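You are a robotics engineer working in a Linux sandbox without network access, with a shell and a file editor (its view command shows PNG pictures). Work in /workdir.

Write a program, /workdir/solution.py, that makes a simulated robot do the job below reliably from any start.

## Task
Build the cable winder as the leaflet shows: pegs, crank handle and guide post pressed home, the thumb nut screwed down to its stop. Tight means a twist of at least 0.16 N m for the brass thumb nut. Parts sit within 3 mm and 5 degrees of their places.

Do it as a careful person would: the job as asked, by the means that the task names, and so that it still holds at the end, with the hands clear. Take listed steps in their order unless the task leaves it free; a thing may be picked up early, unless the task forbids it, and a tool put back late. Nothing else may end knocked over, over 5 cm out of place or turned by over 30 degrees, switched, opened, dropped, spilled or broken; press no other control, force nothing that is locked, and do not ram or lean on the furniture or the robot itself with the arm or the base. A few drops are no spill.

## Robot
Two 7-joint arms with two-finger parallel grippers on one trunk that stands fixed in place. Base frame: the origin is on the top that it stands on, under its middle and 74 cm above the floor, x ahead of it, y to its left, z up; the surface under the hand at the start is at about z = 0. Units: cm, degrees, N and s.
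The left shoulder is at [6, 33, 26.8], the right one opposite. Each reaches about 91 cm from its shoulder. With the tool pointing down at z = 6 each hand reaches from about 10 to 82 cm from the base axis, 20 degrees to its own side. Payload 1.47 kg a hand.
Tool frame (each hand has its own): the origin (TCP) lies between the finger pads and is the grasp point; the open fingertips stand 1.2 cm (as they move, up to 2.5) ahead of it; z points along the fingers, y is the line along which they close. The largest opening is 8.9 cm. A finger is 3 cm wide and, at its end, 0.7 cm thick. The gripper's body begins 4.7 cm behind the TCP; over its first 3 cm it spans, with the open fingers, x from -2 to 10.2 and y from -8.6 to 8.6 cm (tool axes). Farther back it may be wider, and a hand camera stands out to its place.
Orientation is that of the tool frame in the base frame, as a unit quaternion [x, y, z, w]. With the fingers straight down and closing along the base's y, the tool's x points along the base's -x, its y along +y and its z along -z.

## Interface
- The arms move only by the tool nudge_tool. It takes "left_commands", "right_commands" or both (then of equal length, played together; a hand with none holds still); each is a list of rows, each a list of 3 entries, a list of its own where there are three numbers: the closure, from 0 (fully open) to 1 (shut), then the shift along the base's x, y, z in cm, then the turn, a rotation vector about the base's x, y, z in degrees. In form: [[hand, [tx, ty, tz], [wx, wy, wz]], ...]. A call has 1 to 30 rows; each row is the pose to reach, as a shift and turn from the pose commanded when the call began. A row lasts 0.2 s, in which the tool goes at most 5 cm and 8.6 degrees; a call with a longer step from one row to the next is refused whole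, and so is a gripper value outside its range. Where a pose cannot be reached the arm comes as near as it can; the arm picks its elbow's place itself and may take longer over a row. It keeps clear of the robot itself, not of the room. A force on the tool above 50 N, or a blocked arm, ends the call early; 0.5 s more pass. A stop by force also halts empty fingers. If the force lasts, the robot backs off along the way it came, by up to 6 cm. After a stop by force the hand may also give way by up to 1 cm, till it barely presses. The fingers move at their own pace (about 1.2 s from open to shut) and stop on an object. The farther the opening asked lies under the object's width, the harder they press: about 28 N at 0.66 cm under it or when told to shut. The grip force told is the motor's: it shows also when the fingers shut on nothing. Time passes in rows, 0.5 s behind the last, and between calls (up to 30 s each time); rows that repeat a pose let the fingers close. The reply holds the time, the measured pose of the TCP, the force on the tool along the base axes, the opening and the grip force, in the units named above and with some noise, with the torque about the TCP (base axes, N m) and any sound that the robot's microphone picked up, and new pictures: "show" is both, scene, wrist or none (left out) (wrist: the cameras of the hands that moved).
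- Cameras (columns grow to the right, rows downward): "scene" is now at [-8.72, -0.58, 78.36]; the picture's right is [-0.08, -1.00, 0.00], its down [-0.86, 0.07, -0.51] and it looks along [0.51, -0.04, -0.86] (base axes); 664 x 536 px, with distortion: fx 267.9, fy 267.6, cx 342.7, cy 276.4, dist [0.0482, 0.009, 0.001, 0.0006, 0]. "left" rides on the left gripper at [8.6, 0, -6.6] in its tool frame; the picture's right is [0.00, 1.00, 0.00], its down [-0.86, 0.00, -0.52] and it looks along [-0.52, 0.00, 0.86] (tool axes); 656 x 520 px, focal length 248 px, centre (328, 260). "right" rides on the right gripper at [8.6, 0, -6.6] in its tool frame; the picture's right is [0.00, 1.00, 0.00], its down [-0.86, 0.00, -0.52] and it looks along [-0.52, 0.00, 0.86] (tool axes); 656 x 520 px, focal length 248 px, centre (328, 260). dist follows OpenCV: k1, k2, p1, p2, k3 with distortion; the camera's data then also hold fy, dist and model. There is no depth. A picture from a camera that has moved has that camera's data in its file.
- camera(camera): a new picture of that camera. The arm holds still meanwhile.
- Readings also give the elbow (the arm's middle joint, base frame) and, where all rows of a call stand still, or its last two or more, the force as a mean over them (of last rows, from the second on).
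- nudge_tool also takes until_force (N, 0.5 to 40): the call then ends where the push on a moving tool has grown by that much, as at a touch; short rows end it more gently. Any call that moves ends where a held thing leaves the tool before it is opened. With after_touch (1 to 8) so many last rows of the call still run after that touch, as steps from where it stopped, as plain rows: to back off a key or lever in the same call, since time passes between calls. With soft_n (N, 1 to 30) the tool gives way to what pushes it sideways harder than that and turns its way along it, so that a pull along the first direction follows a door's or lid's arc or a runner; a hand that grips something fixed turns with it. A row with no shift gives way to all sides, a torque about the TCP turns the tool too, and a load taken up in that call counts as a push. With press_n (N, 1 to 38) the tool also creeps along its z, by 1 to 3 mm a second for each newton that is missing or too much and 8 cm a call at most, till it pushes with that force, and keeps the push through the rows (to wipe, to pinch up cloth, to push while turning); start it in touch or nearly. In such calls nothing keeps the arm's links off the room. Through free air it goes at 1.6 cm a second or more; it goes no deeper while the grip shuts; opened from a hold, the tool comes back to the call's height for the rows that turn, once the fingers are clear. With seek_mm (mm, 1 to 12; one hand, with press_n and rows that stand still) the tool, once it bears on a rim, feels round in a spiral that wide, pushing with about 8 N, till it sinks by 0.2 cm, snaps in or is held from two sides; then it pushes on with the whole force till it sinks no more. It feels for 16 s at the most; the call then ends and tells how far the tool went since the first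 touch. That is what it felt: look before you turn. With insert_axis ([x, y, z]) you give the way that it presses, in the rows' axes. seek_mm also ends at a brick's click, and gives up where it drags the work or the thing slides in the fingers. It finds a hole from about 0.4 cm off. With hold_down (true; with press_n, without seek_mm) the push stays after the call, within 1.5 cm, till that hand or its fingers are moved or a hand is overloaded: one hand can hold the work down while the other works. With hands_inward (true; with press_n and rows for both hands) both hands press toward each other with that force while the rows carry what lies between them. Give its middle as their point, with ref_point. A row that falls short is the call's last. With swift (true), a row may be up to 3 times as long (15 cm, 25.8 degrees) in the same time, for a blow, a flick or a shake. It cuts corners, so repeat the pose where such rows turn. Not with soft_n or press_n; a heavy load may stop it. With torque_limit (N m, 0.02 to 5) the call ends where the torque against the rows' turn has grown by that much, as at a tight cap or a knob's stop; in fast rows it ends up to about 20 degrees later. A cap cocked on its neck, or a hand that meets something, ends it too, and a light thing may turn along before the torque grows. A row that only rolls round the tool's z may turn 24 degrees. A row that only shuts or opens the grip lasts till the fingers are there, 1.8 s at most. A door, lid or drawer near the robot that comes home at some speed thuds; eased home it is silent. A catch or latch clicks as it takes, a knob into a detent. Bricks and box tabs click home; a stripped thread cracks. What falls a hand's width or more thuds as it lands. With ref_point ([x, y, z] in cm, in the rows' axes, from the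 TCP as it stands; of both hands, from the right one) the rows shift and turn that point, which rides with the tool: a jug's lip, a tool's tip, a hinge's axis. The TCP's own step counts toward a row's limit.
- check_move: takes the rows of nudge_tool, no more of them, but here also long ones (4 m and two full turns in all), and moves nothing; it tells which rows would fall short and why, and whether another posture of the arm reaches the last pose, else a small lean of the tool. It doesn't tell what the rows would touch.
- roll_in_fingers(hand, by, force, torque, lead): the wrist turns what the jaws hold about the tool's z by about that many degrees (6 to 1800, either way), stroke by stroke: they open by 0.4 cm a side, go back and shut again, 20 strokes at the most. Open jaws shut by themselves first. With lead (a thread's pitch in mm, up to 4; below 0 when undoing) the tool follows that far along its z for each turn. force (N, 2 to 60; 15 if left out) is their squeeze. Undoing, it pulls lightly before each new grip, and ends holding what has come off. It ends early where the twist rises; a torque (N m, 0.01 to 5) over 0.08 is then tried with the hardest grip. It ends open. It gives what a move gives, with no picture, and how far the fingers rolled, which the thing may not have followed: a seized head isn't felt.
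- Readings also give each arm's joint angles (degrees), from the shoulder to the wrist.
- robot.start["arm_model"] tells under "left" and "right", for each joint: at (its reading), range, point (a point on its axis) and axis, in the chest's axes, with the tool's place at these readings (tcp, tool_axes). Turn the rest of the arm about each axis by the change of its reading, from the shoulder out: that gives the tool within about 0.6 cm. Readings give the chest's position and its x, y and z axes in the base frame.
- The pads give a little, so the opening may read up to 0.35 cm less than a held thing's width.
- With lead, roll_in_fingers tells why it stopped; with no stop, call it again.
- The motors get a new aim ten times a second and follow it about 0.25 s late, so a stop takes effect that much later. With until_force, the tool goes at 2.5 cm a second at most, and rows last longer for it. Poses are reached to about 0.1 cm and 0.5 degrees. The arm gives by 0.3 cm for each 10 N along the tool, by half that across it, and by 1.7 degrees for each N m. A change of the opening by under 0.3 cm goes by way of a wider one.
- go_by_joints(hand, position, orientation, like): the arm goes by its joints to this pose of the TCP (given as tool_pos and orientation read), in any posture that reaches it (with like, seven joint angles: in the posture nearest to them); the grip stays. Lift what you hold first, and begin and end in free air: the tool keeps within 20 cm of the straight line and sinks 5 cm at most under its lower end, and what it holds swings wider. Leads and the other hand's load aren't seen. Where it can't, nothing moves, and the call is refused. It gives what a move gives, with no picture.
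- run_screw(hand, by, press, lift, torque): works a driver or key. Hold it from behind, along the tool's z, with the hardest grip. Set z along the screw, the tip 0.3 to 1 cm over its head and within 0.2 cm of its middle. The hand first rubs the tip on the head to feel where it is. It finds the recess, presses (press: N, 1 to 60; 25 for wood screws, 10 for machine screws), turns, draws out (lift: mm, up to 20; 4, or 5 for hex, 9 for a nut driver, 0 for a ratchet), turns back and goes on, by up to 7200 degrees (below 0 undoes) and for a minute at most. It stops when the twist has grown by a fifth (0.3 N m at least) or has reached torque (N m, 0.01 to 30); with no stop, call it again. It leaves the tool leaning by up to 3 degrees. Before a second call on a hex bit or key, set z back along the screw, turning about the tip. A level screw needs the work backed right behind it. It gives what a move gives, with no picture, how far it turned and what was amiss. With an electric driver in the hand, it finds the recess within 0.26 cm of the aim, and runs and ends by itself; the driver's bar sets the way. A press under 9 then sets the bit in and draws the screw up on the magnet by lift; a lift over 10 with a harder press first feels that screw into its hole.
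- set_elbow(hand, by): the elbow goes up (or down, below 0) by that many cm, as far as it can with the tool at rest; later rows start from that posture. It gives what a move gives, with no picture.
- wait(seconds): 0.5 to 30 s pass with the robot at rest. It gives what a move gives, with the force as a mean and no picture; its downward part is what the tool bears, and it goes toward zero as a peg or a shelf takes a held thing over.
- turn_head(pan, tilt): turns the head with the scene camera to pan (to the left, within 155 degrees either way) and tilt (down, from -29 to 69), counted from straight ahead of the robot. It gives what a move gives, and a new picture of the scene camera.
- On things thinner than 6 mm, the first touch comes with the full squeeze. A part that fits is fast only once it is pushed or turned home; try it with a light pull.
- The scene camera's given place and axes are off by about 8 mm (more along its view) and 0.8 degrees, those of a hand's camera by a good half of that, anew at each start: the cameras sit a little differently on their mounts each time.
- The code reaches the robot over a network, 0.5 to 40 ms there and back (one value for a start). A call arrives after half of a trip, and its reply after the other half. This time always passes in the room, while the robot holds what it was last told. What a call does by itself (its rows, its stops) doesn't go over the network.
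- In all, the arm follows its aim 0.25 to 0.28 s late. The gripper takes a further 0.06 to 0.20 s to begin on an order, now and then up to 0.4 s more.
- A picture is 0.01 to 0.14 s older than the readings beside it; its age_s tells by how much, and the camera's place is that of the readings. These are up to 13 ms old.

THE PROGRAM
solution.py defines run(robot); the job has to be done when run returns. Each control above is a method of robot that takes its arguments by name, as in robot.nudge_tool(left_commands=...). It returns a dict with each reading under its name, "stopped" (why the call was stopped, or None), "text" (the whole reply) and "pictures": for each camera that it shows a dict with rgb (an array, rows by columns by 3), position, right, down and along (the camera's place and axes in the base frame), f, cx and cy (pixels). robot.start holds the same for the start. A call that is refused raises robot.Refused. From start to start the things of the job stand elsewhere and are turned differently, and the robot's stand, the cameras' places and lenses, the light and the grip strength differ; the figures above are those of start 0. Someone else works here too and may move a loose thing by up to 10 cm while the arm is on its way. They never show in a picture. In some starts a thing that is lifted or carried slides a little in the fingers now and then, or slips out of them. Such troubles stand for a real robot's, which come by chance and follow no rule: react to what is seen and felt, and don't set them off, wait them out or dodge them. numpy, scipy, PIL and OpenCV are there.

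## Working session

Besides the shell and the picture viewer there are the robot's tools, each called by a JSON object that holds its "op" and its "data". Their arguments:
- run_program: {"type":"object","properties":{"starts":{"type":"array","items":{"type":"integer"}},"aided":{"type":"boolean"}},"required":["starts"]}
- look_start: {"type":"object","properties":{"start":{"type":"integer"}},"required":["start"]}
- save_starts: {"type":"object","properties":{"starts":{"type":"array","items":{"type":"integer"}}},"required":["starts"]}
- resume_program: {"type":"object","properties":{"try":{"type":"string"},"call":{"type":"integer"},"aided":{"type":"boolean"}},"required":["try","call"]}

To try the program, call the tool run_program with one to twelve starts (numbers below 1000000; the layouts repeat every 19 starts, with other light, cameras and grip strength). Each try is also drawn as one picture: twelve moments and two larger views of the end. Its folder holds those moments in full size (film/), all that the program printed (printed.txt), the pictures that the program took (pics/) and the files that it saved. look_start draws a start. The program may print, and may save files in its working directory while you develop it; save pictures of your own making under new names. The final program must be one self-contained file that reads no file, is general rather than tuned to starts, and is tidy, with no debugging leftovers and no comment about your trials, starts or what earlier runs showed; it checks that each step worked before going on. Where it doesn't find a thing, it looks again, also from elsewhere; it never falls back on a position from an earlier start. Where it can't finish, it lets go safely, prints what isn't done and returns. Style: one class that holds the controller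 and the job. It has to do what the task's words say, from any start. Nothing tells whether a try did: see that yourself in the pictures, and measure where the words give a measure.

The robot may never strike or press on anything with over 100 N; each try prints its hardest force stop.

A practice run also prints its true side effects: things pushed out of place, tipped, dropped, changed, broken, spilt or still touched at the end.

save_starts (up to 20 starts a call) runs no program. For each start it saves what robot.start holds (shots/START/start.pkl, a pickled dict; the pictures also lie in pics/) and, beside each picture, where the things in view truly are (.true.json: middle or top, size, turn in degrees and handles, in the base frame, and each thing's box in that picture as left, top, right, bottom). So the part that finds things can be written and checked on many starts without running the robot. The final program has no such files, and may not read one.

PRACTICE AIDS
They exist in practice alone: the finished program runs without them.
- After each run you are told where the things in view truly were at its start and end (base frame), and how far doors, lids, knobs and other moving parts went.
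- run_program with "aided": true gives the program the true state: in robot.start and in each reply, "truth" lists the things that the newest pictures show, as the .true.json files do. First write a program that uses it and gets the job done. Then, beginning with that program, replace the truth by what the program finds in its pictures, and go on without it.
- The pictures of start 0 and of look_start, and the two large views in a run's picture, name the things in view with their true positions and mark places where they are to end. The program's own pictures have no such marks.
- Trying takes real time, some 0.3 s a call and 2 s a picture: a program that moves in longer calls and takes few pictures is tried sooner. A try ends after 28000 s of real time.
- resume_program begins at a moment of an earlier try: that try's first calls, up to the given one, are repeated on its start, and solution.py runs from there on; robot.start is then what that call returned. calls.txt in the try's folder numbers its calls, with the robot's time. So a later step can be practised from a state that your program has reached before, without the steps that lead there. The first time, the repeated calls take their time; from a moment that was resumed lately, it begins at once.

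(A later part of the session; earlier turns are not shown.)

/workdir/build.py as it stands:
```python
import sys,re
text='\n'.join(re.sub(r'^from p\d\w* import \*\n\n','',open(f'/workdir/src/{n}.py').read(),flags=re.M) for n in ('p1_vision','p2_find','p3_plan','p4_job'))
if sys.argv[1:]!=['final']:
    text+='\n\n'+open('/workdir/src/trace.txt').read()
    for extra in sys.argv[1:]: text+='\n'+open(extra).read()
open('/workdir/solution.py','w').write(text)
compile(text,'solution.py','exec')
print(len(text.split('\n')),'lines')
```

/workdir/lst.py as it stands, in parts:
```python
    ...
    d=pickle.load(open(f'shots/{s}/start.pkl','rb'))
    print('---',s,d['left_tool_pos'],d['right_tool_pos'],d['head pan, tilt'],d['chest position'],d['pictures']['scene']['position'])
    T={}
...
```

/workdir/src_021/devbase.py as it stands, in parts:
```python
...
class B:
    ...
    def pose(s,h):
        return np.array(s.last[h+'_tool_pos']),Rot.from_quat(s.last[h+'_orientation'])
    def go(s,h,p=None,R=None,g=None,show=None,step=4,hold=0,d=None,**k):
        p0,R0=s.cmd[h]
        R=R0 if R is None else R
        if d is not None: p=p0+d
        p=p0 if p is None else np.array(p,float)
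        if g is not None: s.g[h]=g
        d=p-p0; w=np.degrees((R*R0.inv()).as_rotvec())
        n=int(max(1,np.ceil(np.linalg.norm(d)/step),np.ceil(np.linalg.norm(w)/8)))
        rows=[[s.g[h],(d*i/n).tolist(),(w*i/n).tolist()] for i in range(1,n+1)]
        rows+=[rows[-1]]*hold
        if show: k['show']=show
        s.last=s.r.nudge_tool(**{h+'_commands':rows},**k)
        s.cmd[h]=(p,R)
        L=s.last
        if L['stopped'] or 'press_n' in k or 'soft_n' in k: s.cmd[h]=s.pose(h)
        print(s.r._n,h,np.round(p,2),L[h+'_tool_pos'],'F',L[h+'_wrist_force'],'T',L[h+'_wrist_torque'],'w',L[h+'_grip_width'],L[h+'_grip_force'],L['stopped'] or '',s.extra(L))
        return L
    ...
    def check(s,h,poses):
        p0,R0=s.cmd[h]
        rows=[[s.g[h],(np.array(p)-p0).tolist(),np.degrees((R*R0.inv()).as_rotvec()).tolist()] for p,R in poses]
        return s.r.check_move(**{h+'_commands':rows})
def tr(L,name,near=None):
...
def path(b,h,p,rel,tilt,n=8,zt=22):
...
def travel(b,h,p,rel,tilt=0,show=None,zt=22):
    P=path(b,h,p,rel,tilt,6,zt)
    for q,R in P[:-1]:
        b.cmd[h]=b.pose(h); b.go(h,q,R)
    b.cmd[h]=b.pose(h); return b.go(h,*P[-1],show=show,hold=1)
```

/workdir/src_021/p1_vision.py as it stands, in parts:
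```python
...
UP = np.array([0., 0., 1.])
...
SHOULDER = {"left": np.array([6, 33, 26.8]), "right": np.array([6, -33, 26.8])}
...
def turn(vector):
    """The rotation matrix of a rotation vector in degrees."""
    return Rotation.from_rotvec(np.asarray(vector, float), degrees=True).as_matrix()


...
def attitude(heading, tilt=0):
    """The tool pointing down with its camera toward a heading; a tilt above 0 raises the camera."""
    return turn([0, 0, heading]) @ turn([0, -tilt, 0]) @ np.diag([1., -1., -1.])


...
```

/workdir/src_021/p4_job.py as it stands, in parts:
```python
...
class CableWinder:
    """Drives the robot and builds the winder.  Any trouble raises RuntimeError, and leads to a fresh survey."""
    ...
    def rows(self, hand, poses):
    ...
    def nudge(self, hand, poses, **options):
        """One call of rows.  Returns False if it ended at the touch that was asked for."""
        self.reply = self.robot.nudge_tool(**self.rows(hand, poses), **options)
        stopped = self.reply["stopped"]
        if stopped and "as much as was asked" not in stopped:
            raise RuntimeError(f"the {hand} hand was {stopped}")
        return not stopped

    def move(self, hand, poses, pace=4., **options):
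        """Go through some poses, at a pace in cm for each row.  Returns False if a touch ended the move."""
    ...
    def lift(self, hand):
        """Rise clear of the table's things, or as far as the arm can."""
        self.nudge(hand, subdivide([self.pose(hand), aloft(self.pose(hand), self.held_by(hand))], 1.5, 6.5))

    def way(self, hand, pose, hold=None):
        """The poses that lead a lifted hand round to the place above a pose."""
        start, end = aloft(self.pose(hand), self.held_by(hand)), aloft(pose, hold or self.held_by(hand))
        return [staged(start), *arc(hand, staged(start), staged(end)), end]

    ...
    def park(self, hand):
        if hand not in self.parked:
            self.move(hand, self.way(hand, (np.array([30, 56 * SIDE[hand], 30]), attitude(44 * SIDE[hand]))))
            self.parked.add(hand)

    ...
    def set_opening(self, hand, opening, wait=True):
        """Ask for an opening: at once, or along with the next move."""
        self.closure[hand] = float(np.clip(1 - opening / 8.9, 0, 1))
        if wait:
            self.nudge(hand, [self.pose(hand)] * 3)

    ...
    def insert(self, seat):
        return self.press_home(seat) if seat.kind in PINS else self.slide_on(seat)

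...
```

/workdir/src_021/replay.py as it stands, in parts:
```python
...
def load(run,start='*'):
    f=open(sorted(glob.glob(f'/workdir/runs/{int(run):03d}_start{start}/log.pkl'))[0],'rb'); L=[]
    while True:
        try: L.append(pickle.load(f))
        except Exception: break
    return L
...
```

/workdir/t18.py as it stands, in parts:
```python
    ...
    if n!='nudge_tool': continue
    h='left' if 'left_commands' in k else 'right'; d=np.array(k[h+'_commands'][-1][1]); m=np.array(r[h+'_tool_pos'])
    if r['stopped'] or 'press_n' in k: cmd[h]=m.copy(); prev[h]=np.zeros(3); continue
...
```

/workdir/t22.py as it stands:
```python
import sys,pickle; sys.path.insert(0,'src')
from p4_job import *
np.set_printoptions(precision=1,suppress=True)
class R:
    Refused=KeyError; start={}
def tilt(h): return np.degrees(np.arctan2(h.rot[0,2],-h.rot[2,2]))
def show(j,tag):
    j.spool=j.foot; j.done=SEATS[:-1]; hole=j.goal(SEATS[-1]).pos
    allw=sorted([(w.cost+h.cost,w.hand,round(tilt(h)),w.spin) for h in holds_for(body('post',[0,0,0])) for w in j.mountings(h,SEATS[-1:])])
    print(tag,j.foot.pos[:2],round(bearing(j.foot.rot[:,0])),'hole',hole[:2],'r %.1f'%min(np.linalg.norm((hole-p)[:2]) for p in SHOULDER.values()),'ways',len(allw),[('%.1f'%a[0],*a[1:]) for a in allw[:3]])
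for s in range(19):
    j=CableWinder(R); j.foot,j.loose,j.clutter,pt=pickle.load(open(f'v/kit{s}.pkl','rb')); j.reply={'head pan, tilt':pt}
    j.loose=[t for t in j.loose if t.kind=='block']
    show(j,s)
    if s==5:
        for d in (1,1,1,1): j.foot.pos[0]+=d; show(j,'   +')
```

```bash
cd /workdir; grep -n "TIGHTEN" -B12 -A22 runs/021_start21/printed.txt | cut -c1-260 | head -80; cat runs/022*/printed.txt | cut -c1-120 | head -70
```

```text
387-   328 t594 nudge l 1 [11.39, -12.49, 15.99] F [-0.8, -0.5, -1.3] w 2.9 22.3 e56 until_force=6  
388-   329 t595 nudge l 1 [11.48, -12.52, 15.42] F [0.4, -0.4, -0.5] w 2.9 21.8 e56 until_force=6  
389-   330 t596 nudge l 1 [11.45, -12.5, 15.43] F [-0.6, 0.9, -1.2] w 2.9 22.2 e56 show=wrist  
390-  * track_hold nut [-0.02  0.01  2.78] [-0.02 -0.   -1.  ] first 0.64 best 0.64 TRUE [-0.03 -0.    2.03] tilt 1/0 err [-0.    0.01  0.05] ['0.23/84']
391-  * track_winder [ 11.45 -12.5 ] 83.4 spool [0.   0.04] 101.1 ['0.75/436']
392-   331 t597 nudge l 1 [11.46, -12.49, 15.17] F [0.5, -0.9, -0.6] w 2.9 21.6 e56 until_force=6  
393-   332 t598 nudge l 1 [11.41, -12.49, 14.88] F [-0.4, 0.0, -1.0] w 2.9 21.6 e56 until_force=6  
394-   333 t598 nudge l 1 [11.43, -12.48, 14.64] F [-0.8, -0.5, -0.4] w 2.9 22.3 e56 until_force=6  
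395-   334 t599 nudge l 1 [11.57, -12.48, 14.62] F [0.4, -0.1, 0.0] w 2.9 22.0 e56 until_force=6  
396-   335 t600 nudge l 6 [11.6, -12.57, 14.27] F [0.8, 0.8, 0.0] w 2.9 21.6 e56 until_force=4 stopped in row 5 (left hand): the force on the tool changed by as much 
397-   336 t604 nudge l 2 [11.55, -12.5, 13.74] F [0.2, -0.2, 0.9] w 2.9 22.2 e55 press_n=4 seek_mm=3 stopped in row 2 (left hand): it sank and bears again, or is held from 
398-   337 t605 nudge l 2 [11.55, -12.5, 13.74] F [0.0, 0.4, 1.4] w 2.9 21.8 e55 until_force=4 stopped in row 2 (left hand): the force on the tool changed by as much 
399:TIGHTEN 
400-   338 t665 roll_ l 0 [11.48, -12.53, 13.55] F [0.3, -1.7, 0.3] w 4.39 0.0 e55 by=1080 force=15 torque=0.22 lead=1.25  
401-   339 t724 roll_ l 0 [11.49, -12.49, 13.37] F [0.6, 0.8, -0.2] w 4.39 0.2 e55 by=1080 force=15 torque=0.22 lead=1.25  
402-   340 t787 roll_ l 0 [11.73, -12.57, 13.25] F [0.4, 0.1, -0.6] w 4.33 0.1 e43 by=1080 force=15 torque=0.22 lead=1.25  
403-   341 t822 roll_ l 0 [11.67, -12.58, 13.17] F [-0.3, 0.2, -0.5] w 4.51 0.0 e54 by=1080 force=15 torque=0.22 lead=1.25 the twist at the wrist rose to the torque asked for 
404-   342 t823 nudge l 3 [11.74, -12.63, 15.41] F [-0.3, 0.5, -0.5] w 4.47 0.1 e55  
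405-   343 t824 nudge l 1 [11.69, -12.64, 15.43] F [-0.7, -0.8, -0.1] w 4.47 0.1 e55 show=wrist  
406-  * is_seated ('nut', True, array([ 0.02, -0.01, -0.02,  0.  ])) ['0.83/85']
407-The nut is mounted.
408-  * complete [ 11.56 -12.55] 84.5 spool 101.6 ['0.83/85']
409-   344 t827 nudge l 20 [11.8, -12.62, 15.42] F [-0.5, 0.0, -0.1] w 4.47 0.1 e55  
410-Trouble: the left hand fell short.
411-RECOVER 
412-   345 t828 nudge l 3 [11.79, -12.62, 15.42] F [-0.9, -0.2, -0.2] w 4.47 0.2 e55  
413-   346 t829 nudge l 2 [11.79, -12.62, 15.42] F [0.7, -0.3, 0.4] w 4.47 0.0 e55  
414-SURVEY 
415-   347 check left_ left hand would fall short: row 1 (row 1: the arm would meet the other arm; short by 12.4 cm and 0.0 degrees; 
416-   348 check left_ left hand would fall short: row 1, 2, 3, 4, 5 (row 1: the arm would meet the other arm; short by 12.4 cm and 0
417-   349 check left_ left hand would fall short: row 1, 2, 3, 4, 5, 6 (row 1: the arm would meet the other arm; short by 12.4 cm an
418-   350 check left_ left hand would fall short: row 1, 2, 3, 4, 5 (row 1: the arm would meet the other arm; short by 12.4 cm and 0
419-   351 t830 nudge l 20 [11.89, -12.67, 15.41] F [-0.1, 0.5, -0.4] w 0.58 0.0 e55  
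420-Trouble: the left hand fell short.
421-RECOVER 
   1 t5 nudge l 20 [41.47, 39.71, 28.1] F [0.1, 0.0, -0.5] w 8.88 0.1 e56  
   2 t9 nudge l 18 [29.87, 56.09, 29.91] F [0.3, 0.4, -0.2] w 8.88 0.1 e55  
   3 t13 nudge r 20 [38.3, -42.06, 31.15] F [0.5, 0.0, 0.5] w 8.86 0.1 e52  
   4 t18 nudge r 18 [30.1, -55.9, 30.13] F [-0.2, -0.6, 0.0] w 8.86 0.0 e53  
bearings (-90, -60, -40, -20, 0, 20, 38, 55, 70, 90)
op 3.2 z 3.5 tilt  -18 off    0  9.8y  9.8y 10.1y 10.2y 10.1y 10.1y  9.8y  9.6y   ok   9.6y
op 3.2 z 3.5 tilt  -35 off    0  8.2y  8.9y  9.1y  9.1y  8.9y  9.3y  9.1y  9.2y  8.8y   -- 
op 3.2 z 3.5 tilt  -50 off    0  8.1y  9.0y  9.1y  9.1y  8.9y  9.0y  9.1y  9.1y  8.6y   -- 
op 3.2 z 3.5 tilt  -65 off    0  8.0y  9.1y  9.0y  9.0y  8.8y  8.9y  9.0y  9.0y  8.7y   -- 
op 3.2 z 3.5 tilt  -50 off   45 11.8y 12.7y 13.1y 13.4y 13.3y 12.8y 12.3y 11.9y 16.6y   -- 
op 3.2 z 3.5 tilt  -50 off  -45 11.6y 11.5y 12.3y 12.6y 13.0y 13.3y 13.1y 12.8y 12.4y 11.8y
op 3.2 z 3.5 tilt  -50 off   90 15.1y 15.6y 15.9y 15.8y 15.6y 15.2y 14.8y 13.9y 14.6y 15.6y
op 3.2 z 3.5 tilt  -50 off  -90 14.8y 13.4y 14.3y 15.1y 15.3y 15.8y 15.8y 15.8y 15.5y 14.8y
op 3.2 z 3.5 tilt   65 off   90 14.5y 13.4y 13.9y 14.4y 14.9y 15.4y 15.3y 15.2y 15.1y 14.2y
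op 3.2 z 3.5 tilt   65 off  -90 13.9y 14.8y 15.2y 15.5y 15.1y 14.4y 14.1y   --  13.9y 15.0y
op 3.2 z 3.5 tilt   65 off  135 11.2y 11.1y 11.8y 12.5y 13.0y 13.0y 12.9y 12.6y 12.4y 11.7y
op 3.2 z 3.5 tilt   65 off -135 11.4y 12.3y 12.8y 13.2y 12.9y 12.8y 12.3y 11.4y   --    -- 
op 3.2 z 5.3 tilt  -18 off    0  9.6y  9.7y 10.1y 10.2y 10.1y 10.1y  9.8y  9.5y  9.1y  9.5y
op 3.2 z 5.3 tilt  -35 off    0  8.2y  8.9y  9.1y  9.1y  8.9y  9.3y  9.1y  9.2y  8.8y  8.7y
op 3.2 z 5.3 tilt  -50 off    0  8.1y  9.0y  9.1y  9.1y  8.9y  9.0y  9.1y  9.1y  8.6y   -- 
op 3.2 z 5.3 tilt  -65 off    0  8.0y  9.1y  9.0y  9.0y  8.8y  8.9y  9.0y  9.0y  8.7y   -- 
op 3.2 z 5.3 tilt  -50 off   45 11.8y 12.7y 13.1y 13.4y 13.3y 12.8y 12.3y 11.9y 11.2y   -- 
op 3.2 z 5.3 tilt  -50 off  -45 11.6y 11.5y 12.3y 12.6y 13.0y 13.3y 13.1y 12.8y 12.4y 11.8y
op 3.2 z 5.3 tilt  -50 off   90 14.5y 15.2y 15.5y 15.6y 15.6y 15.2y 14.8y 13.8y 14.3y 15.3y
op 3.2 z 5.3 tilt  -50 off  -90 14.4y 13.3y 14.2y 15.1y 15.3y 15.5y 15.5y 15.3y 15.1y 14.4y
op 3.2 z 5.3 tilt   65 off   90 15.1y 13.4y 13.9y 14.4y 14.9y 15.4y 15.3y 15.2y 15.1y 14.2y
op 3.2 z 5.3 tilt   65 off  -90 13.9y 15.1y 15.2y 15.3y 15.1y 14.4y 14.1y   --  13.9y 15.0y
op 3.2 z 5.3 tilt   65 off  135 11.2y 11.1y 11.8y 12.5y 13.0y 13.0y 12.9y 12.6y 12.4y 11.7y
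op 3.2 z 5.3 tilt   65 off -135 11.4y 12.3y 12.8y 13.1y 12.9y 12.8y 12.3y 11.4y   --    -- 
op 3.2 z 7 tilt  -18 off    0  9.3y  9.7y 10.0y 10.2y 10.0y 10.0y  9.7y   ok   9.1y 11.3y
op 3.2 z 7 tilt  -35 off    0  8.2y  8.9y  9.1y  9.1y  8.9y  9.3y  9.1y  9.2y  8.8y  8.7y
op 3.2 z 7 tilt  -50 off    0  8.1y  9.0y  9.1y  9.1y  8.9y  9.0y  9.1y  9.1y  8.6y   -- 
op 3.2 z 7 tilt  -65 off    0  8.0y  9.1y  9.0y  9.0y  8.8y  8.9y  9.0y  9.0y  8.7y   -- 
op 3.2 z 7 tilt  -50 off   45 11.8y 12.7y 13.1y 13.4y 13.3y 12.8y 12.3y 11.9y 11.2y   -- 
op 3.2 z 7 tilt  -50 off  -45 11.6y 11.5y 12.3y 12.6y 13.0y 13.3y 13.1y 12.8y 12.4y 11.8y
op 3.2 z 7 tilt  -50 off   90 14.2y 14.5y 14.6y 15.0y 14.6y 14.5y 14.3y 13.8y 14.0y 14.4y
op 3.2 z 7 tilt  -50 off  -90 13.7y 13.4y 14.1y 14.6y 14.5y 14.8y 14.7y 14.5y 14.0y 13.5y
op 3.2 z 7 tilt   65 off   90 15.1y 13.4y 13.9y 14.4y 14.6y 15.1y 15.1y 15.1y 14.8y 13.9y
op 3.2 z 7 tilt   65 off  -90 13.8y 14.6y 14.8y 15.2y 14.9y 14.4y 14.1y   --  13.6y 14.7y
op 3.2 z 7 tilt   65 off  135 11.2y 11.1y 11.8y 12.5y 13.0y 13.0y 12.9y 12.6y 12.4y 11.7y
op 3.2 z 7 tilt   65 off -135 11.4y 12.3y 12.8y 13.1y 12.9y 12.8y 12.3y 11.4y 18.8y   -- 
op 3.2 z 9 tilt  -18 off    0  9.7y  9.6y  9.6y  9.7y  9.8y  9.9y   ok   9.9y 10.1y  9.9y
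op 3.2 z 9 tilt  -35 off    0  8.4y  8.8y  9.2y  9.2y  8.6y  9.1y  9.3y  8.9y  8.8y  8.7y
op 3.2 z 9 tilt  -50 off    0  7.8y  8.4y  8.7y  8.6y  8.2y  8.7y  8.8y  8.5y  8.4y  8.5y
op 3.2 z 9 tilt  -65 off    0  7.6y  8.3y  8.5y  8.4y  8.2y  8.6y  8.3y  8.3y  8.0y   -- 
op 3.2 z 9 tilt  -50 off   45 11.6y 12.1y 12.6y 12.8y 12.7y 12.3y 11.9y 11.2y 11.3y   -- 
op 3.2 z 9 tilt  -50 off  -45 11.3y 11.5y 11.6y 12.2y 12.8y 12.7y 12.5y 12.2y 11.9y 11.4y
op 3.2 z 9 tilt  -50 off   90 14.4y 14.6y 14.6y 14.3y 14.5y 14.6y 14.1y 13.8y 13.9y 14.4y
op 3.2 z 9 tilt  -50 off  -90 13.2y 13.3y 14.1y 14.5y 14.3y 14.5y 14.3y 14.2y 14.1y 13.5y
op 3.2 z 9 tilt   65 off   90 15.4y 13.4y 13.9y 14.2y 14.5y 14.6y 14.1y 13.9y 13.5y 13.0y
op 3.2 z 9 tilt   65 off  -90 13.6y 14.0y 14.1y 14.5y 14.5y 14.3y 13.9y   --  13.2y 13.6y
op 3.2 z 9 tilt   65 off  135 11.2y 11.2y 11.4y 12.1y 12.6y 12.8y 12.5y 12.2y 12.0y 11.4y
op 3.2 z 9 tilt   65 off -135 11.1y 11.9y 12.4y 12.5y 12.3y 12.1y 11.6y 10.7y 18.0y   -- 
op 3.2 z 11 tilt  -18 off    0  9.6y  9.6y  9.6y  9.7y  9.8y  9.8y  9.9y  9.7y  9.8y  9.8y
op 3.2 z 11 tilt  -35 off    0  7.8y  7.9y  7.8y  7.7y  7.8y  8.1y  7.9y  7.6y  7.6y  7.6y
op 3.2 z 11 tilt  -50 off    0  7.6y  8.0y  7.7y  7.5y  7.8y  7.9y  7.9y  7.6y  7.4y  7.4y
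op 3.2 z 11 tilt  -65 off    0  7.4y  7.8y  7.7y  7.3y  7.8y  7.8y  7.5y  7.5y  7.2y  7.3y
op 3.2 z 11 tilt  -50 off   45 11.6y 11.9y 12.1y 12.1y 11.9y 11.4y 11.2y 10.9y 11.3y   -- 
op 3.2 z 11 tilt  -50 off  -45 10.8y 11.5y 11.6y 11.8y 12.0y 12.0y 11.7y 11.5y 11.3y 10.7y
op 3.2 z 11 tilt  -50 off   90 14.4y 14.6y 14.6y 14.3y 14.2y 14.0y 13.3y 13.6y 13.9y 14.4y
op 3.2 z 11 tilt  -50 off  -90 13.2y 13.3y 14.0y 14.5y 14.3y 14.5y 14.3y 14.2y 14.1y 13.5y
op 3.2 z 11 tilt   65 off   90 15.6y 13.0y 13.3y 13.6y 14.1y 14.1y 13.9y 13.9y 13.5y 13.0y
op 3.2 z 11 tilt   65 off  -90 13.6y 14.0y 14.1y 13.9y 13.5y 13.1y 12.8y   --  13.4y 13.6y
op 3.2 z 11 tilt   65 off  135 10.4y 11.2y 11.4y 11.8y 12.0y 12.0y 11.7y 11.4y 11.2y 10.7y
op 3.2 z 11 tilt   65 off -135 11.1y 11.7y 11.9y 11.8y 11.5y 11.4y 11.3y 11.1y 16.9y   -- 
op 0  8.2y  8.9y  9.1y  9.1y  8.9y  9.3y  9.1y  9.2y  8.8y  8.7y
op 2  8.2y  8.9y  9.1y  9.1y  8.9y  9.3y  9.1y  9.2y  8.8y  8.7y
op 6  8.2y  8.9y  9.1y  9.1y  8.9y  9.3y  9.1y  9.2y  8.8y  8.7y
cpu 2
                                                                                                                        
```

```bash
cd /workdir; grep -n "Trouble" -B25 runs/021_start16/printed.txt | cut -c1-240 | head -70; cat src/replay.py; ls runs/021_start16 runs/021_start16/film
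```

```text
142-   119 check left_ left hand would fall short: row 5, 6, 7 (row 5: the arm would meet the other arm; short by 9.8 cm and 0.0 degr
143-   120 check left_ left hand would fall short: row 3, 4, 5 (row 3: the arm would meet the other arm; short by 3.8 cm and 0.0 degr
144-   121 check left_ left hand would fall short: row 5, 6, 7 (row 5: the arm would meet the other arm; short by 8.3 cm and 0.0 degr
145-   122 check left_ left hand would fall short: row 3, 4, 5 (row 3: the arm would meet the other arm; short by 2.9 cm and 0.0 degr
146-   123 check left_ left hand would fall short: row 3, 4, 5 (row 3: the arm would meet the other arm; short by 3.7 cm and 0.0 degr
147-   124 check left_ left hand would fall short: row 3, 4, 5 (row 3: the arm would meet the other arm; short by 4.4 cm and 0.0 degr
148-   125 check left_ left hand would fall short: row 3, 4, 5 (row 3: the arm would meet the other arm; short by 4.1 cm and 0.0 degr
149-   126 t236 nudge l 19 [30.14, 56.13, 30.24] F [0.2, 0.1, 0.2] w 2.4 0.0 e54  
150-PICK right peg at [ 42.61 -28.62   0.  ] tilt 0 swing 68 cost 0.0
151-   129 t241 nudge r 20 [42.24, -30.11, 18.11] F [-0.5, -0.4, 0.5] w 3.25 0.0 e52  
152-   130 t242 nudge r 2 [42.56, -28.56, 17.5] F [0.8, 0.2, 0.7] w 3.25 0.1 e52  
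153-   131 t243 nudge r 1 [42.56, -28.57, 17.51] F [0.0, -0.6, -0.7] w 3.25 0.1 e52 show=wrist  
154-  * track_part [ 42.54 -28.63   0.  ] ['0.79'] ['0.79/92']
155-   132 t247 nudge r 6 [42.73, -28.67, 9.23] F [0.2, 0.7, -0.9] w 3.25 0.0 e53 until_force=6  
156-   133 t247 nudge r 1 [42.72, -28.58, 9.23] F [-0.8, 0.3, -0.6] w 3.25 0.1 e53 show=wrist  
157-  * track_part [ 42.58 -28.65   0.  ] ['0.78'] ['0.78/96']
158-   134 t248 nudge r 1 [42.6, -28.7, 8.57] F [0.9, -0.7, -0.3] w 3.25 0.0 e53 until_force=6  
159-   135 t250 nudge r 3 [42.5, -28.7, 5.58] F [0.3, -0.9, -0.6] w 3.25 0.1 e54 until_force=6  
160-   136 t251 nudge r 1 [42.49, -28.71, 4.8] F [-0.1, -0.3, -0.2] w 3.25 0.1 e53 until_force=6  
161-   137 t252 nudge r 3 [42.49, -28.71, 4.8] F [0.3, 0.5, -0.3] w 1.37 19.8 e53  
162-   138 t253 nudge r 1 [42.49, -28.71, 4.8] F [0.6, -0.4, -0.9] w 1.37 19.9 e53 show=wrist  
163-  * track_hold peg [ 0.03 -0.04  4.8 ] [ 0. -0. -1.] first 0.81 best 0.81 TRUE [ 0.11 -0.02  2.1 ] tilt 1/0 err [-0.07 -0.02  0.06] ['0.81/86']
164-   139 t256 nudge r 10 [42.65, -28.69, 18.97] F [0.7, -0.5, -0.2] w 1.37 19.4 e52  
165-MOUNT right peg at [16.39  3.98  3.2 ] tilt 0 swing 72 cost 1.1
166-   141 t259 nudge r 18 [38.35, -12.81, 19.23] F [0.5, 0.0, 0.6] w 0.48 0.0 e54 stopped in row 9 (right hand): the held thing left the tool; the comma thud
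167:Trouble: the right hand was stopped in row 9 (right hand): the held thing left the tool; the commanded pose is now the measured one.
--
336-   291 check left_ left hand would fall short: row 7 (row 7: the arm would meet the robot's body; short by 5.6 cm and 0.0 degrees
337-   292 check left_ left hand would fall short: row 8 (row 8: the arm would meet the robot's body; short by 5.4 cm and 0.0 degrees
338-   293 check left_ left hand would fall short: row 7 (row 7: the arm would meet the other arm; short by 14.2 cm and 0.0 degrees; 
339-   294 t495 nudge l 20 [35.93, 36.35, 25.54] F [-0.3, 0.6, -0.6] w 2.4 0.1 e49  
340-   295 t498 nudge l 11 [29.97, 55.89, 30.07] F [0.0, -0.5, 0.5] w 2.4 0.1 e46  
341-   296 check right right hand would fall short: row 7 (row 7: the arm would meet the robot's body; short by 5.4 cm and 0.0 degree
342-   297 check left_ left hand would fall short: row 8 (row 8: the arm would meet the robot's body; short by 5.9 cm and 0.0 degrees
343-   298 check right right hand would fall short: row 7 (row 7: the arm would meet the robot's body; short by 5.6 cm and 0.0 degree
344-   299 check right right hand would fall short: row 7 (row 7: the arm would meet the robot's body; short by 5.0 cm and 0.0 degree
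345-   300 check right right hand would fall short: row 7 (row 7: the arm would meet the robot's body; short by 12.4 cm and 0.0 degre
346-   301 check right right hand would fall short: row 7 (row 7: the arm would meet the robot's body; short by 5.4 cm and 0.0 degree
347-   302 check right right hand would fall short: row 7 (row 7: the arm would meet the robot's body; short by 12.3 cm and 0.0 degre
348-   303 check left_ left hand would fall short: row 8 (row 8: the arm would meet the robot's body; short by 5.6 cm and 0.0 degrees
349-   304 check right right hand would fall short: row 7 (row 7: the arm would meet the robot's body; short by 12.7 cm and 0.0 degre
350-   305 check right right hand would fall short: row 7 (row 7: the arm would meet the robot's body; short by 12.7 cm and 0.0 degre
351-   306 check left_ left hand would fall short: row 8 (row 8: the arm would meet the robot's body; short by 5.5 cm and 0.0 degrees
352-   307 check left_ left hand would fall short: row 8 (row 8: the arm would meet the other arm; short by 13.9 cm and 0.0 degrees; 
353-   308 check left_ left hand would fall short: row 7, 8 (row 7: the arm would meet the other arm; short by 0.8 cm and 0.0 degrees
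354-   309 check left_ left hand would fall short: row 8 (row 8: the arm would meet the other arm; short by 6.4 cm and 0.0 degrees; n
355-   310 check left_ left hand would fall short: row 7, 8 (row 7: the arm would meet the other arm; short by 0.6 cm and 0.0 degrees
356-   311 check left_ left hand would fall short: row 7, 8 (row 7: the arm would meet the other arm; short by 0.9 cm and 0.0 degrees
357-   312 check left_ left hand would fall short: row 5, 7, 8 (row 5: the arm is stretched; short by 2.1 cm and 2.0 degrees; no clea
358-   313 check left_ left hand would fall short: row 5, 7, 8 (row 5: the arm is stretched; short by 1.4 cm and 3.0 degrees; no clea
359-   314 check right right hand would fall short: row 5, 6, 7 (row 5: the arm would meet the robot's body; short by 0.6 cm and 0.0 
360-   315 check right right hand would fall short: row 5, 6, 7 (row 5: the arm would meet the robot's body; short by 0.3 cm and 0.0 
361:Trouble: no peg is found within reach.
--
384-  * take_stock missing []; block[ 26.55 -19.45  -0.  ] yellow[37.98 14.81 -0.  ] nut[33.18 -6.5  -0.  ] post[34.43 -0.19  0.  ] handle[ 37.53 -23.27   0.  ] peg[ 13.53 -27.16   0.  ] ['0.80/316']
385-   343 check left_ left hand would fall short: row 7 (row 7: the arm would meet the robot's body; short by 5.3 cm and 0.0 degrees
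386-   344 check left_ left hand would fall short: row 7 (row 7: the arm would meet the robot's body; short by 5.2 cm and 0.0 degrees
387-   345 check left_ left hand would fall short: row 7 (row 7: the arm would meet the other arm; short by 14.8 cm and 0.0 degrees; 
388-   346 t559 nudge l 12 [29.89, 56.07, 30.03] F [-0.1, 0.6, 0.4] w 0.58 0.1 e39  
389-   347 check right right hand would fall short: row 7 (row 7: the arm would meet the robot's body; short by 5.0 cm and 0.0 degree
390-   348 check left_ left hand would fall short: row 8 (row 8: the arm would meet the other arm; short by 13.8 cm and 0.0 degrees; 
391-   349 check right right hand would fall short: row 7 (row 7: the arm would meet the robot's body; short by 4.9 cm and 0.0 degree
392-   350 check right right hand would fall short: row 7 (row 7: the arm would meet the robot's body; short by 4.9 cm and 0.0 degree
393-   351 check right right hand would fall short: row 7 (row 7: the arm would meet the robot's body; short by 4.9 cm and 0.0 degree
394-   352 check right right hand would fall short: row 7 (row 7: the arm would meet the robot's body; short by 5.0 cm and 0.0 degree
395-   353 check right right hand would fall short: row 7 (row 7: the arm would meet the robot's body; short by 5.0 cm and 0.0 degree
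396-   354 check left_ left hand would fall short: row 8 (row 8: the arm would meet the robot's body; short by 5.1 cm and 0.0 degrees
397-   355 check right right hand would fall short: row 7 (row 7: the arm would meet the robot's body; short by 4.5 cm and 0.0 degree
398-   356 check right right hand would fall short: row 7 (row 7: the arm would meet the robot's body; short by 4.9 cm and 0.0 degree
399-   357 check left_ left hand would fall short: row 8 (row 8: the arm would meet the robot's body; short by 5.3 cm and 0.0 degrees
import sys; sys.path.insert(0,'/workdir/src')
import pickle,glob,cv2,numpy as np
def load(run,start='*'):
    f=open(sorted(glob.glob(f'/workdir/runs/{int(run):03d}_start{start}/log.pkl'))[0],'rb'); L=[]
    while True:
        try: L.append(pickle.load(f))
        except Exception: break
    return L
def decoded(r):
    r=dict(r)
    if r.get('pictures'): r['pictures']={h:{**p,'rgb':cv2.imdecode(p['rgb'],1)} for h,p in r['pictures'].items()}
    return r
class End(BaseException): pass
class Replay:
    class Refused(Exception): pass
    def __init__(s,L,stop=None): s.L=L; s.n=0; s.start=decoded(L[0][2]); s.stop=stop or len(L)-1
    def __getattr__(s,name):
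        def g(**k):
            if s.n>=s.stop: raise End()
            s.n+=1; n,k0,r=s.L[s.n]
            if n=='refused': raise s.Refused(r['text'])
            if n!=name or set(k)!=set(k0): print('MISMATCH',s.n,name,list(k),n,list(k0)); raise End()
            return decoded(r)
        return g
def module(run,start='*'):
    import types
    m=types.ModuleType('m'); path=sorted(glob.glob(f'/workdir/runs/{int(run):03d}_start{start}/solution.py'))[0]
    exec(compile(open(path).read().split('# ---- development tracing')[0],path,'exec'),m.__dict__); return m
def state(run,start,call):
    """the job object of a try as it stood when call+1 was about to be made"""
    m=module(run,start); L=load(run,start); j=m.CableWinder(Replay(L,call))
    try: j.build()
    except End: pass
    return m,j,L
runs/021_start16:
calls.txt
film
film.png
log.pkl
pics
printed.txt
solution.py

runs/021_start16/film:
00_0s.png
01_40s.png
02_80s.png
03_138s.png
04_200s.png
05_287s.png
06_369s.png
07_512s.png
08_706s.png
09_932s.png
10_1039s.png
11_1164s.png
```

```bash
cd /workdir; python3 t17.py 16 5 14; python3 t22.py
```

```text
== start 16 foot [19.   2.3  0. ] 152
   ring   at  30.1   1.6 right tilt -18 swing   79 cost  0.0 hc 1.2 -> swing   81 cost  0.0 spin -135 2.6s
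   blue   at  23.3  23.4 right tilt -18 swing  -97 cost  0.3 hc 1.2 -> swing -113 cost  0.2 spin -180 2.5s
   peg    at  42.6 -28.6 right tilt   0 swing   83 cost  0.0 hc 0.0 -> swing   77 cost  0.7 spin -90 9.1s
   peg    at  38.1  -2.2 right tilt   0 swing  -89 cost  0.0 hc 0.0 -> swing  -94 cost  0.9 spin -135 6.9s
   peg    at   8.4 -19.3 left  tilt   0 swing  -63 cost  0.0 hc 0.0 -> swing  -48 cost  0.8 spin -120 4.9s
   peg    at  13.5 -27.2 left  tilt -35 swing  112 cost  0.0 hc 2.3 -> swing  123 cost  1.0 spin 240 2.0s
   yellow at  38.0  14.8 left  tilt -18 swing   75 cost  0.0 hc 1.2 -> swing   -6 cost  0.1 spin 0 2.1s
   nut    at  33.2  -6.5 left  tilt   0 swing   85 cost  0.0 hc 0.0 -> swing   84 cost  0.0 spin 195 1.4s
   handle at  37.5 -23.3 right tilt   0 swing   28 cost  0.0 hc 0.0 -> swing   34 cost  0.6 spin 270 2.0s
   post   at  34.4  -0.2 right tilt   0 swing   86 cost  0.0 hc 0.0 -> swing   85 cost  0.0 spin -120 4.8s
== start 5 foot [ 23.4 -36.2   0. ] 180
   ring   at  36.6 -41.6 right tilt -18 swing  -44 cost  0.0 hc 1.2 -> swing  -49 cost  0.0 spin -180 1.4s
   blue   at  14.5 -17.7 right tilt -18 swing  -27 cost  0.0 hc 1.2 -> swing   10 cost  0.2 spin -90 2.0s
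   peg    at  35.0 -21.6 right tilt -35 swing    8 cost  0.0 hc 2.3 -> swing    8 cost  0.1 spin 150 6.3s
   peg    at  39.1 -36.2 right tilt -35 swing  -68 cost  0.0 hc 2.3 -> swing  -68 cost  0.8 spin -195 4.6s
   peg    at  35.7 -29.9 right tilt -35 swing   83 cost  0.0 hc 2.3 -> swing   88 cost  1.0 spin 180 3.2s
   peg    at   9.8 -59.7 right tilt -18 swing    7 cost  0.0 hc 1.2 -> swing   12 cost 13.4 spin -105 1.6s
   yellow at  33.0 -13.8 right tilt -18 swing   11 cost  0.0 hc 1.2 -> swing   54 cost  0.1 spin 0 1.8s
   nut    at  45.7 -45.6 right tilt   0 swing  -72 cost  0.0 hc 0.0 -> swing  -80 cost  1.3 spin -180 1.3s
   handle at  48.2 -33.3 right tilt  18 swing   91 cost  0.1 hc 2.2 -> swing  139 cost  1.5 spin 225 2.0s
   post   at  18.4 -44.8 right tilt -35 swing  -59 cost  0.0 hc 4.3 -> swing  -52 cost  6.9 spin -150 2.7s
== start 14 foot [28.6 -2.6  0. ] -87
   ring   at  42.9   4.7 right tilt -18 swing  -90 cost  0.0 hc 1.2 -> swing  -95 cost  0.0 spin -270 1.9s
   blue   at  30.5  16.2 right tilt -18 swing   97 cost  0.0 hc 1.2 -> swing   84 cost  0.2 spin 90 1.5s
   peg    at  19.4 -11.9 right tilt   0 swing  -42 cost  0.0 hc 0.0 -> swing  -47 cost  0.8 spin 75 7.4s
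   peg    at  22.6 -18.5 left  tilt   0 swing  -33 cost  0.0 hc 0.0 -> swing  -28 cost  0.7 spin -255 5.1s
   peg    at  11.4 -15.8 left  tilt   0 swing  -96 cost  0.0 hc 0.0 -> swing -116 cost  0.8 spin 90 3.5s
   peg    at  16.4 -27.0 right tilt -35 swing   43 cost  0.0 hc 2.3 -> swing   36 cost  0.8 spin 105 1.6s
   yellow at  44.6  16.7 right tilt -18 swing -121 cost  0.5 hc 1.2 -> swing  -95 cost  0.1 spin 0 1.6s
   nut    at  40.6  -7.4 right tilt   0 swing  -96 cost  0.0 hc 0.0 -> swing  -96 cost  0.0 spin -255 1.1s
   handle at  41.2 -21.5 right tilt   0 swing   27 cost  0.0 hc 0.0 -> swing   -6 cost  0.6 spin 90 2.1s
   post   at  41.6 -15.6 right tilt   0 swing   34 cost  0.0 hc 0.0 -> swing   34 cost  0.0 spin 105 5.0s
0 [33.5 -2.1] -105 hole [ 31.3 -10.3] r 34.0 ways 207 [('0.0', 'left', 0, 0), ('0.0', 'left', 0, 15), ('0.0', 'right', 0, 165)]
1 [22.8  0.6] -98 hole [21.6 -7.9] r 29.6 ways 187 [('0.0', 'left', 0, 0), ('0.0', 'left', 0, 15), ('0.0', 'right', 0, 165)]
2 [12.9 -5.2] 93 hole [12.5  3.3] r 30.4 ways 134 [('1.2', 'right', -18, 330), ('1.2', 'right', -18, 345), ('1.2', 'right', -18, 315)]
3 [25.8  1.3] 176 hole [17.3  1.9] r 33.1 ways 183 [('0.0', 'left', 0, 15), ('0.0', 'left', 0, 165), ('0.0', 'right', 0, 0)]
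4 [25.5  3.4] -100 hole [24.  -4.9] r 33.4 ways 191 [('0.0', 'left', 0, 0), ('0.0', 'left', 0, 15), ('0.0', 'right', 0, 165)]
5 [ 23.4 -36.2] 180 hole [ 14.9 -36.2] r 9.4 ways 7 [('11.3', 'right', -35, 105), ('12.6', 'right', 35, 285), ('15.0', 'left', -18, 210)]
   + [ 24.4 -36.2] 180 hole [ 15.9 -36.2] r 10.4 ways 10 [('10.9', 'right', -35, 90), ('11.2', 'right', -35, 105), ('11.9', 'right', 35, 270)]
   + [ 25.4 -36.2] 180 hole [ 16.9 -36.2] r 11.3 ways 18 [('6.4', 'right', -35, 90), ('7.4', 'right', 35, 270), ('9.0', 'left', 18, 45)]
   + [ 26.4 -36.2] 180 hole [ 17.9 -36.2] r 12.3 ways 41 [('5.9', 'right', -35, 90), ('6.9', 'right', 35, 270), ('7.3', 'left', 0, 165)]
   + [ 27.4 -36.2] 180 hole [ 18.9 -36.2] r 13.3 ways 43 [('5.6', 'right', -35, 90), ('6.6', 'right', 35, 270), ('7.5', 'left', 0, 165)]
6 [27.1  0.3] 130 hole [21.7  6.9] r 30.5 ways 202 [('0.0', 'left', 0, 165), ('0.0', 'right', 0, 0), ('0.0', 'right', 0, 15)]
7 [29.8  4.6] -89 hole [29.9 -3.9] r 37.6 ways 211 [('0.0', 'left', 0, 0), ('0.0', 'left', 0, 15), ('0.0', 'right', 0, 165)]
8 [24.   4.2] -84 hole [25.  -4.2] r 34.5 ways 201 [('0.0', 'left', 0, 0), ('0.0', 'left', 0, 15), ('0.0', 'right', 0, 165)]
9 [13.2  5.1] -98 hole [12.  -3.3] r 30.3 ways 151 [('0.6', 'left', 0, 30), ('1.2', 'left', -18, 30), ('1.2', 'left', -18, 45)]
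10 [18.9  0.4] -146 hole [11.9 -4.4] r 29.2 ways 122 [('0.0', 'left', 0, 165), ('0.0', 'right', 0, 165), ('0.0', 'left', 0, 345)]
11 [16.5 -0.4] 13 hole [24.8  1.4] r 36.7 ways 219 [('0.0', 'left', 0, 0), ('0.0', 'left', 0, 15), ('0.0', 'right', 0, 0)]
12 [27.7 -0.7] -74 hole [30.  -8.9] r 34.0 ways 216 [('0.0', 'left', 0, 0), ('0.0', 'left', 0, 15), ('0.0', 'right', 0, 15)]
13 [24.8  0.6] -86 hole [25.5 -7.9] r 31.8 ways 198 [('0.0', 'left', 0, 0), ('0.0', 'left', 0, 15), ('0.0', 'right', 0, 165)]
14 [28.6 -2.6] -87 hole [ 29.  -11.1] r 31.8 ways 198 [('0.0', 'left', 0, 0), ('0.0', 'left', 0, 15), ('0.0', 'right', 0, 165)]
15 [26.3  4.5] -89 hole [26.4 -4. ] r 35.5 ways 204 [('0.0', 'left', 0, 0), ('0.0', 'left', 0, 15), ('0.0', 'right', 0, 165)]
16 [19.   2.3] 152 hole [11.6  6.3] r 27.2 ways 127 [('0.0', 'right', 0, 15), ('0.1', 'right', 0, 30), ('0.2', 'left', 0, 30)]
17 [32.5 -0. ] -162 hole [24.4 -2.6] r 35.5 ways 214 [('0.0', 'left', 0, 0), ('0.0', 'left', 0, 15), ('0.0', 'left', 0, 165)]
18 [28.2 -4.3] -2 hole [36.7 -4.6] r 41.8 ways 212 [('0.0', 'left', 0, 0), ('0.0', 'left', 0, 15), ('0.0', 'right', 0, 0)]
```

```bash
cd /workdir; cat > t23.py <<'E'
import sys,re; sys.path.insert(0,'src')
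from replay import *
from scipy.spatial.transform import Rotation as Ro
np.set_printoptions(precision=1,suppress=True,linewidth=200)
L=load(21,16)
last=None
for i,(n,k,r) in enumerate(L):
    if n=='check_move' and 343<=i<=400:
        h='left' if 'left_commands' in k else 'right'
        pos=np.array(last[h+'_tool_pos']); rot=Ro.from_quat(last[h+'_orientation']).as_matrix()
        row=k[h+'_commands'][-1]; p=pos+row[1]; R=Ro.from_rotvec(row[2],degrees=True).as_matrix()@rot
        hd=np.degrees(np.arctan2(R[1,1],R[0,1]))+90
        print(i,h,p,'head %.0f tilt %.0f'%(hd,np.degrees(np.arcsin(R[2,0]))),'r %.1f'%np.hypot(p[0]-6,p[1]+33),r['text'][:300].replace('\n',' ')[25:])
    elif 'left_tool_pos' in r: last=r
E
python3 t23.py
```

```text
343 left [ 14.2 -26.8   5.3] head 30 tilt -35 r 10.3 t: row 7 (row 7: the arm would meet the robot's body; short by 5.3 cm and 0.0 degrees; no clear posture reaches the last pose from here; it does with the tool turned by [-4.0, -27.0, 12.0] degrees about the base axes)
344 left [ 14.  -26.6   5.3] head 45 tilt -35 r 10.3 t: row 7 (row 7: the arm would meet the robot's body; short by 5.2 cm and 0.0 degrees; no clear posture reaches the last pose from here; it does with the tool turned by [27.0, -3.0, -12.0] degrees about the base axes)
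345 left [ 13.8 -27.    5.2] head 30 tilt -18 r 9.9 t: row 7 (row 7: the arm would meet the other arm; short by 14.8 cm and 0.0 degrees; no clear posture reaches the last pose from here)
347 right [ 14.2 -26.8   5.3] head 30 tilt -35 r 10.3 rt: row 7 (row 7: the arm would meet the robot's body; short by 5.0 cm and 0.0 degrees; no clear posture reaches the last pose from here; it does with the tool turned by [-4.0, -27.0, 12.0] degrees about the base axes)
348 left [ 13.8 -26.9   5.2] head 45 tilt -18 r 9.9 t: row 8 (row 8: the arm would meet the other arm; short by 13.8 cm and 0.0 degrees; no clear posture reaches the last pose from here)
349 right [ 14.2 -27.    5.3] head 15 tilt -35 r 10.2 rt: row 7 (row 7: the arm would meet the robot's body; short by 4.9 cm and 0.0 degrees; no clear posture reaches the last pose from here; it does with the tool turned by [24.0, 6.0, -17.0] degrees about the base axes)
350 right [ 14.  -26.6   5.3] head 45 tilt -35 r 10.3 rt: row 7 (row 7: the arm would meet the robot's body; short by 4.9 cm and 0.0 degrees; no clear posture reaches the last pose from here; it does with the tool turned by [11.0, -11.0, 0.0] degrees about the base axes)
351 right [ 14.3 -27.2   5.3] head -0 tilt -35 r 10.1 rt: row 7 (row 7: the arm would meet the robot's body; short by 4.9 cm and 0.0 degrees; no clear posture reaches the last pose from here; it does with the tool turned by [12.0, 0.0, -9.0] degrees about the base axes)
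352 right [ 13.9 -26.5   5.3] head 60 tilt -35 r 10.2 rt: row 7 (row 7: the arm would meet the robot's body; short by 5.0 cm and 0.0 degrees; no clear posture reaches the last pose from here; it does with the tool turned by [27.0, 4.0, -12.0] degrees about the base axes)
353 right [ 13.7 -26.4   5.3] head 75 tilt -35 r 10.1 rt: row 7 (row 7: the arm would meet the robot's body; short by 5.0 cm and 0.0 degrees; no clear posture reaches the last pose from here; it does with the tool turned by [-6.0, -24.0, 17.0] degrees about the base axes)
354 left [ 14.2 -27.    5.3] head 15 tilt -35 r 10.2 t: row 8 (row 8: the arm would meet the robot's body; short by 5.1 cm and 0.0 degrees; no clear posture reaches the last pose from here)
355 right [ 14.2 -27.4   5.3] head -15 tilt -35 r 10.0 rt: row 7 (row 7: the arm would meet the robot's body; short by 4.5 cm and 0.0 degrees; no clear posture reaches the last pose from here)
356 right [ 13.5 -26.4   5.3] head 90 tilt -35 r 10.0 rt: row 7 (row 7: the arm would meet the robot's body; short by 4.9 cm and 0.0 degrees; no clear posture reaches the last pose from here; it does with the tool turned by [11.0, -9.0, 6.0] degrees about the base axes)
357 left [ 13.9 -26.5   5.3] head 60 tilt -35 r 10.2 t: row 8 (row 8: the arm would meet the robot's body; short by 5.3 cm and 0.0 degrees; no clear posture reaches the last pose from here; it does with the tool turned by [27.0, 5.0, -12.0] degrees about the base axes)
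358 left [ 13.8 -27.1   5.2] head 15 tilt -18 r 9.8 t: row 6, 8 (row 6: the arm would meet the other arm; short by 0.4 cm and 0.0 degrees; no clear posture reaches the last pose from here)
359 left [ 14.3 -27.2   5.3] head -0 tilt -35 r 10.1 t: row 8 (row 8: the arm would meet the robot's body; short by 5.1 cm and 0.0 degrees; no clear posture reaches the last pose from here)
360 left [ 13.7 -26.9   5.2] head 60 tilt -18 r 9.8 t: row 8 (row 8: the arm would meet the other arm; short by 14.4 cm and 0.0 degrees; no clear posture reaches the last pose from here)
361 left [ 13.9 -27.2   5.2] head -0 tilt -18 r 9.8 t: row 8 (row 8: the arm would meet the other arm; short by 14.6 cm and 0.0 degrees; no clear posture reaches the last pose from here)
362 left [ 13.5 -26.4   5.3] head 270 tilt 35 r 10.0 t: row 8 (row 8: the arm would meet the other arm; short by 13.6 cm and 0.0 degrees; no clear posture reaches the last pose from here)
363 left [ 14.2 -27.4   5.3] head -15 tilt -35 r 10.0 t: row 5, 8 (row 5: the arm is stretched; short by 2.0 cm and 1.0 degrees; no clear posture reaches the last pose from here)
364 left [ 14.2 -27.4   5.3] head 165 tilt 35 r 10.0 t: row 5, 8 (row 5: the arm is stretched; short by 1.6 cm and 4.0 degrees; no clear posture reaches the last pose from here)
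365 right [ 13.5 -26.4   5.3] head 270 tilt 35 r 10.0 rt: row 7 (row 7: the arm would meet the robot's body; short by 12.3 cm and 0.0 degrees; no clear posture reaches the last pose from here)
366 right [ 14.2 -27.4   5.3] head 165 tilt 35 r 10.0 rt: row 7 (row 7: the arm would meet the robot's body; short by 4.9 cm and 0.0 degrees; no clear posture reaches the last pose from here)
367 right [24.  -7.7 23. ] head 185 tilt 25 r 31.0 
372 right [38.   2.3 23. ] head 98 tilt 15 r 47.6 
375 right [ 40.  -15.7  23. ] head 7 tilt 20 r 38.1 
378 right [ 28.  -23.7  23. ] head -87 tilt 10 r 23.9 
382 left [24.  12.3 23. ] head 181 tilt 25 r 48.7 
387 left [38.   2.3 23. ] head 266 tilt 15 r 47.6 
390 left [40.  20.3 23. ] head -0 tilt 20 r 63.2 
393 left [28.  28.3 23. ] head 98 tilt 10 r 65.1 
396 left [ 14.2 -26.8   5.3] head 30 tilt -35 r 10.2 t: row 7 (row 7: the arm would meet the robot's body; short by 5.1 cm and 0.0 degrees; no clear posture reaches the last pose from here; it does with the tool turned by [-4.0, -27.0, 12.0] degrees about the base axes)
397 left [ 14.  -26.7   5.3] head 45 tilt -35 r 10.2 t: row 7 (row 7: the arm would meet the robot's body; short by 5.2 cm and 0.0 degrees; no clear posture reaches the last pose from here; it does with the tool turned by [27.0, -3.0, -12.0] degrees about the base axes)
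398 left [ 13.8 -27.    5.2] head 30 tilt -18 r 9.8 t: row 7 (row 7: the arm would meet the other arm; short by 14.4 cm and 0.0 degrees; no clear posture reaches the last pose from here)
400 right [ 14.2 -26.8   5.3] head 30 tilt -35 r 10.2 rt: row 7 (row 7: the arm would meet the robot's body; short by 5.4 cm and 0.0 degrees; no clear posture reaches the last pose from here)
```

View /workdir/runs/021_start16/film/11_1164s.png

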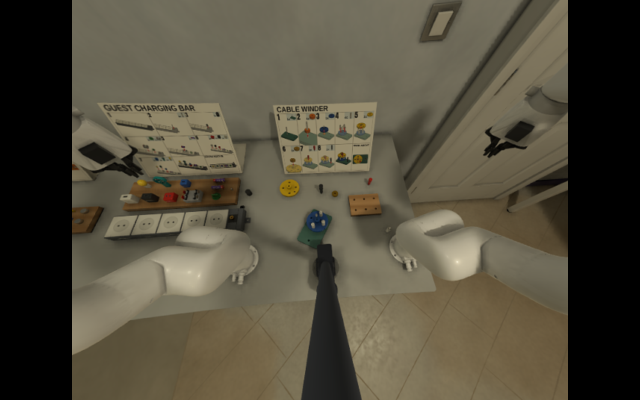

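```bash
cd /workdir; cat > src/e23.txt <<'E'
def _run(robot):
    import re
    j=CableWinder(robot); raw=robot._r
    j.park('left'); j.park('right')
    def minr(hand,base,b,z,tilt,off,op,full=False):
        j.closure[hand]=1-op/8.9
        u=turn(b*UP)[:,0]; rot=attitude(b+off,tilt); p=lambda r:(SHOULDER[base]*[1,1,0]+r*u+z*UP,rot)
        w=j.way(hand,p(19))+[p(19)]; n=len(w); rs=np.arange(15.6,7.5,-.4)[:30-n]
        t=raw.check_move(**j.rows(hand,w+[p(r) for r in rs]))['text']
        if full: print(n,t[:600])
        m=re.search(r'short: row ([\d, ]+).*?: the arm (.*?); short by (\S+)',t)
        if not m: return '   ok    '
        k=int(m[1].split(',')[0])
        if k<=n: return '   --    '
        return '%4.1f+%3.1f%s'%(rs[k-n-1],float(m[3]),m[2][-1])
    minr('right','right',38,5.3,-35,0,3.2,True)
    B=(-20,20,38,55)
    print('bearings',B)
    for hand in ('right','left'):
      for z in (5.3,7,9,11):
        for tilt,off in ((0,0),(0,45),(0,90),(-10,0),(-18,0),(-18,30),(-18,-30),(-26,0),(-35,0),(-50,0),(-65,0),(18,180)):
            if z==5.3 or off==0: print(hand,'z',z,'tilt %4d off %4d'%(tilt,off),' '.join(minr(hand,'right',b,z,tilt,off,3.2) for b in B))
    for op in (0,2,6,8.9):
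        j.set_opening('right',op); j.set_opening('right',op)
        print('op',op,' '.join(minr('right','right',b,5.3,-35,0,op) for b in B))
    # real approach in free air
    j.set_opening('right',3.2)
    u=turn(-10*UP)[:,0]; rot=attitude(-10,-35); p=lambda r,z=6:(SHOULDER['right']*[1,1,0]+r*u+z*UP,rot)
    j.travel('right',p(15)); j.move('right',[p(15)])
    for r in np.arange(13,8.4,-.5):
        j.nudge('right',[p(r)]); print('asked',r,'got r %.2f'%np.linalg.norm((j.pose('right')[0]-SHOULDER['right'])[:2]),j.reply['text'][:200].replace('\n',' '))
    j.nudge('right',[j.pose('right')],show='both')
    j.move('right',[p(15)]); j.lift('right')
E
python3 build.py src/e23.txt
```

```text
1529 lines
```

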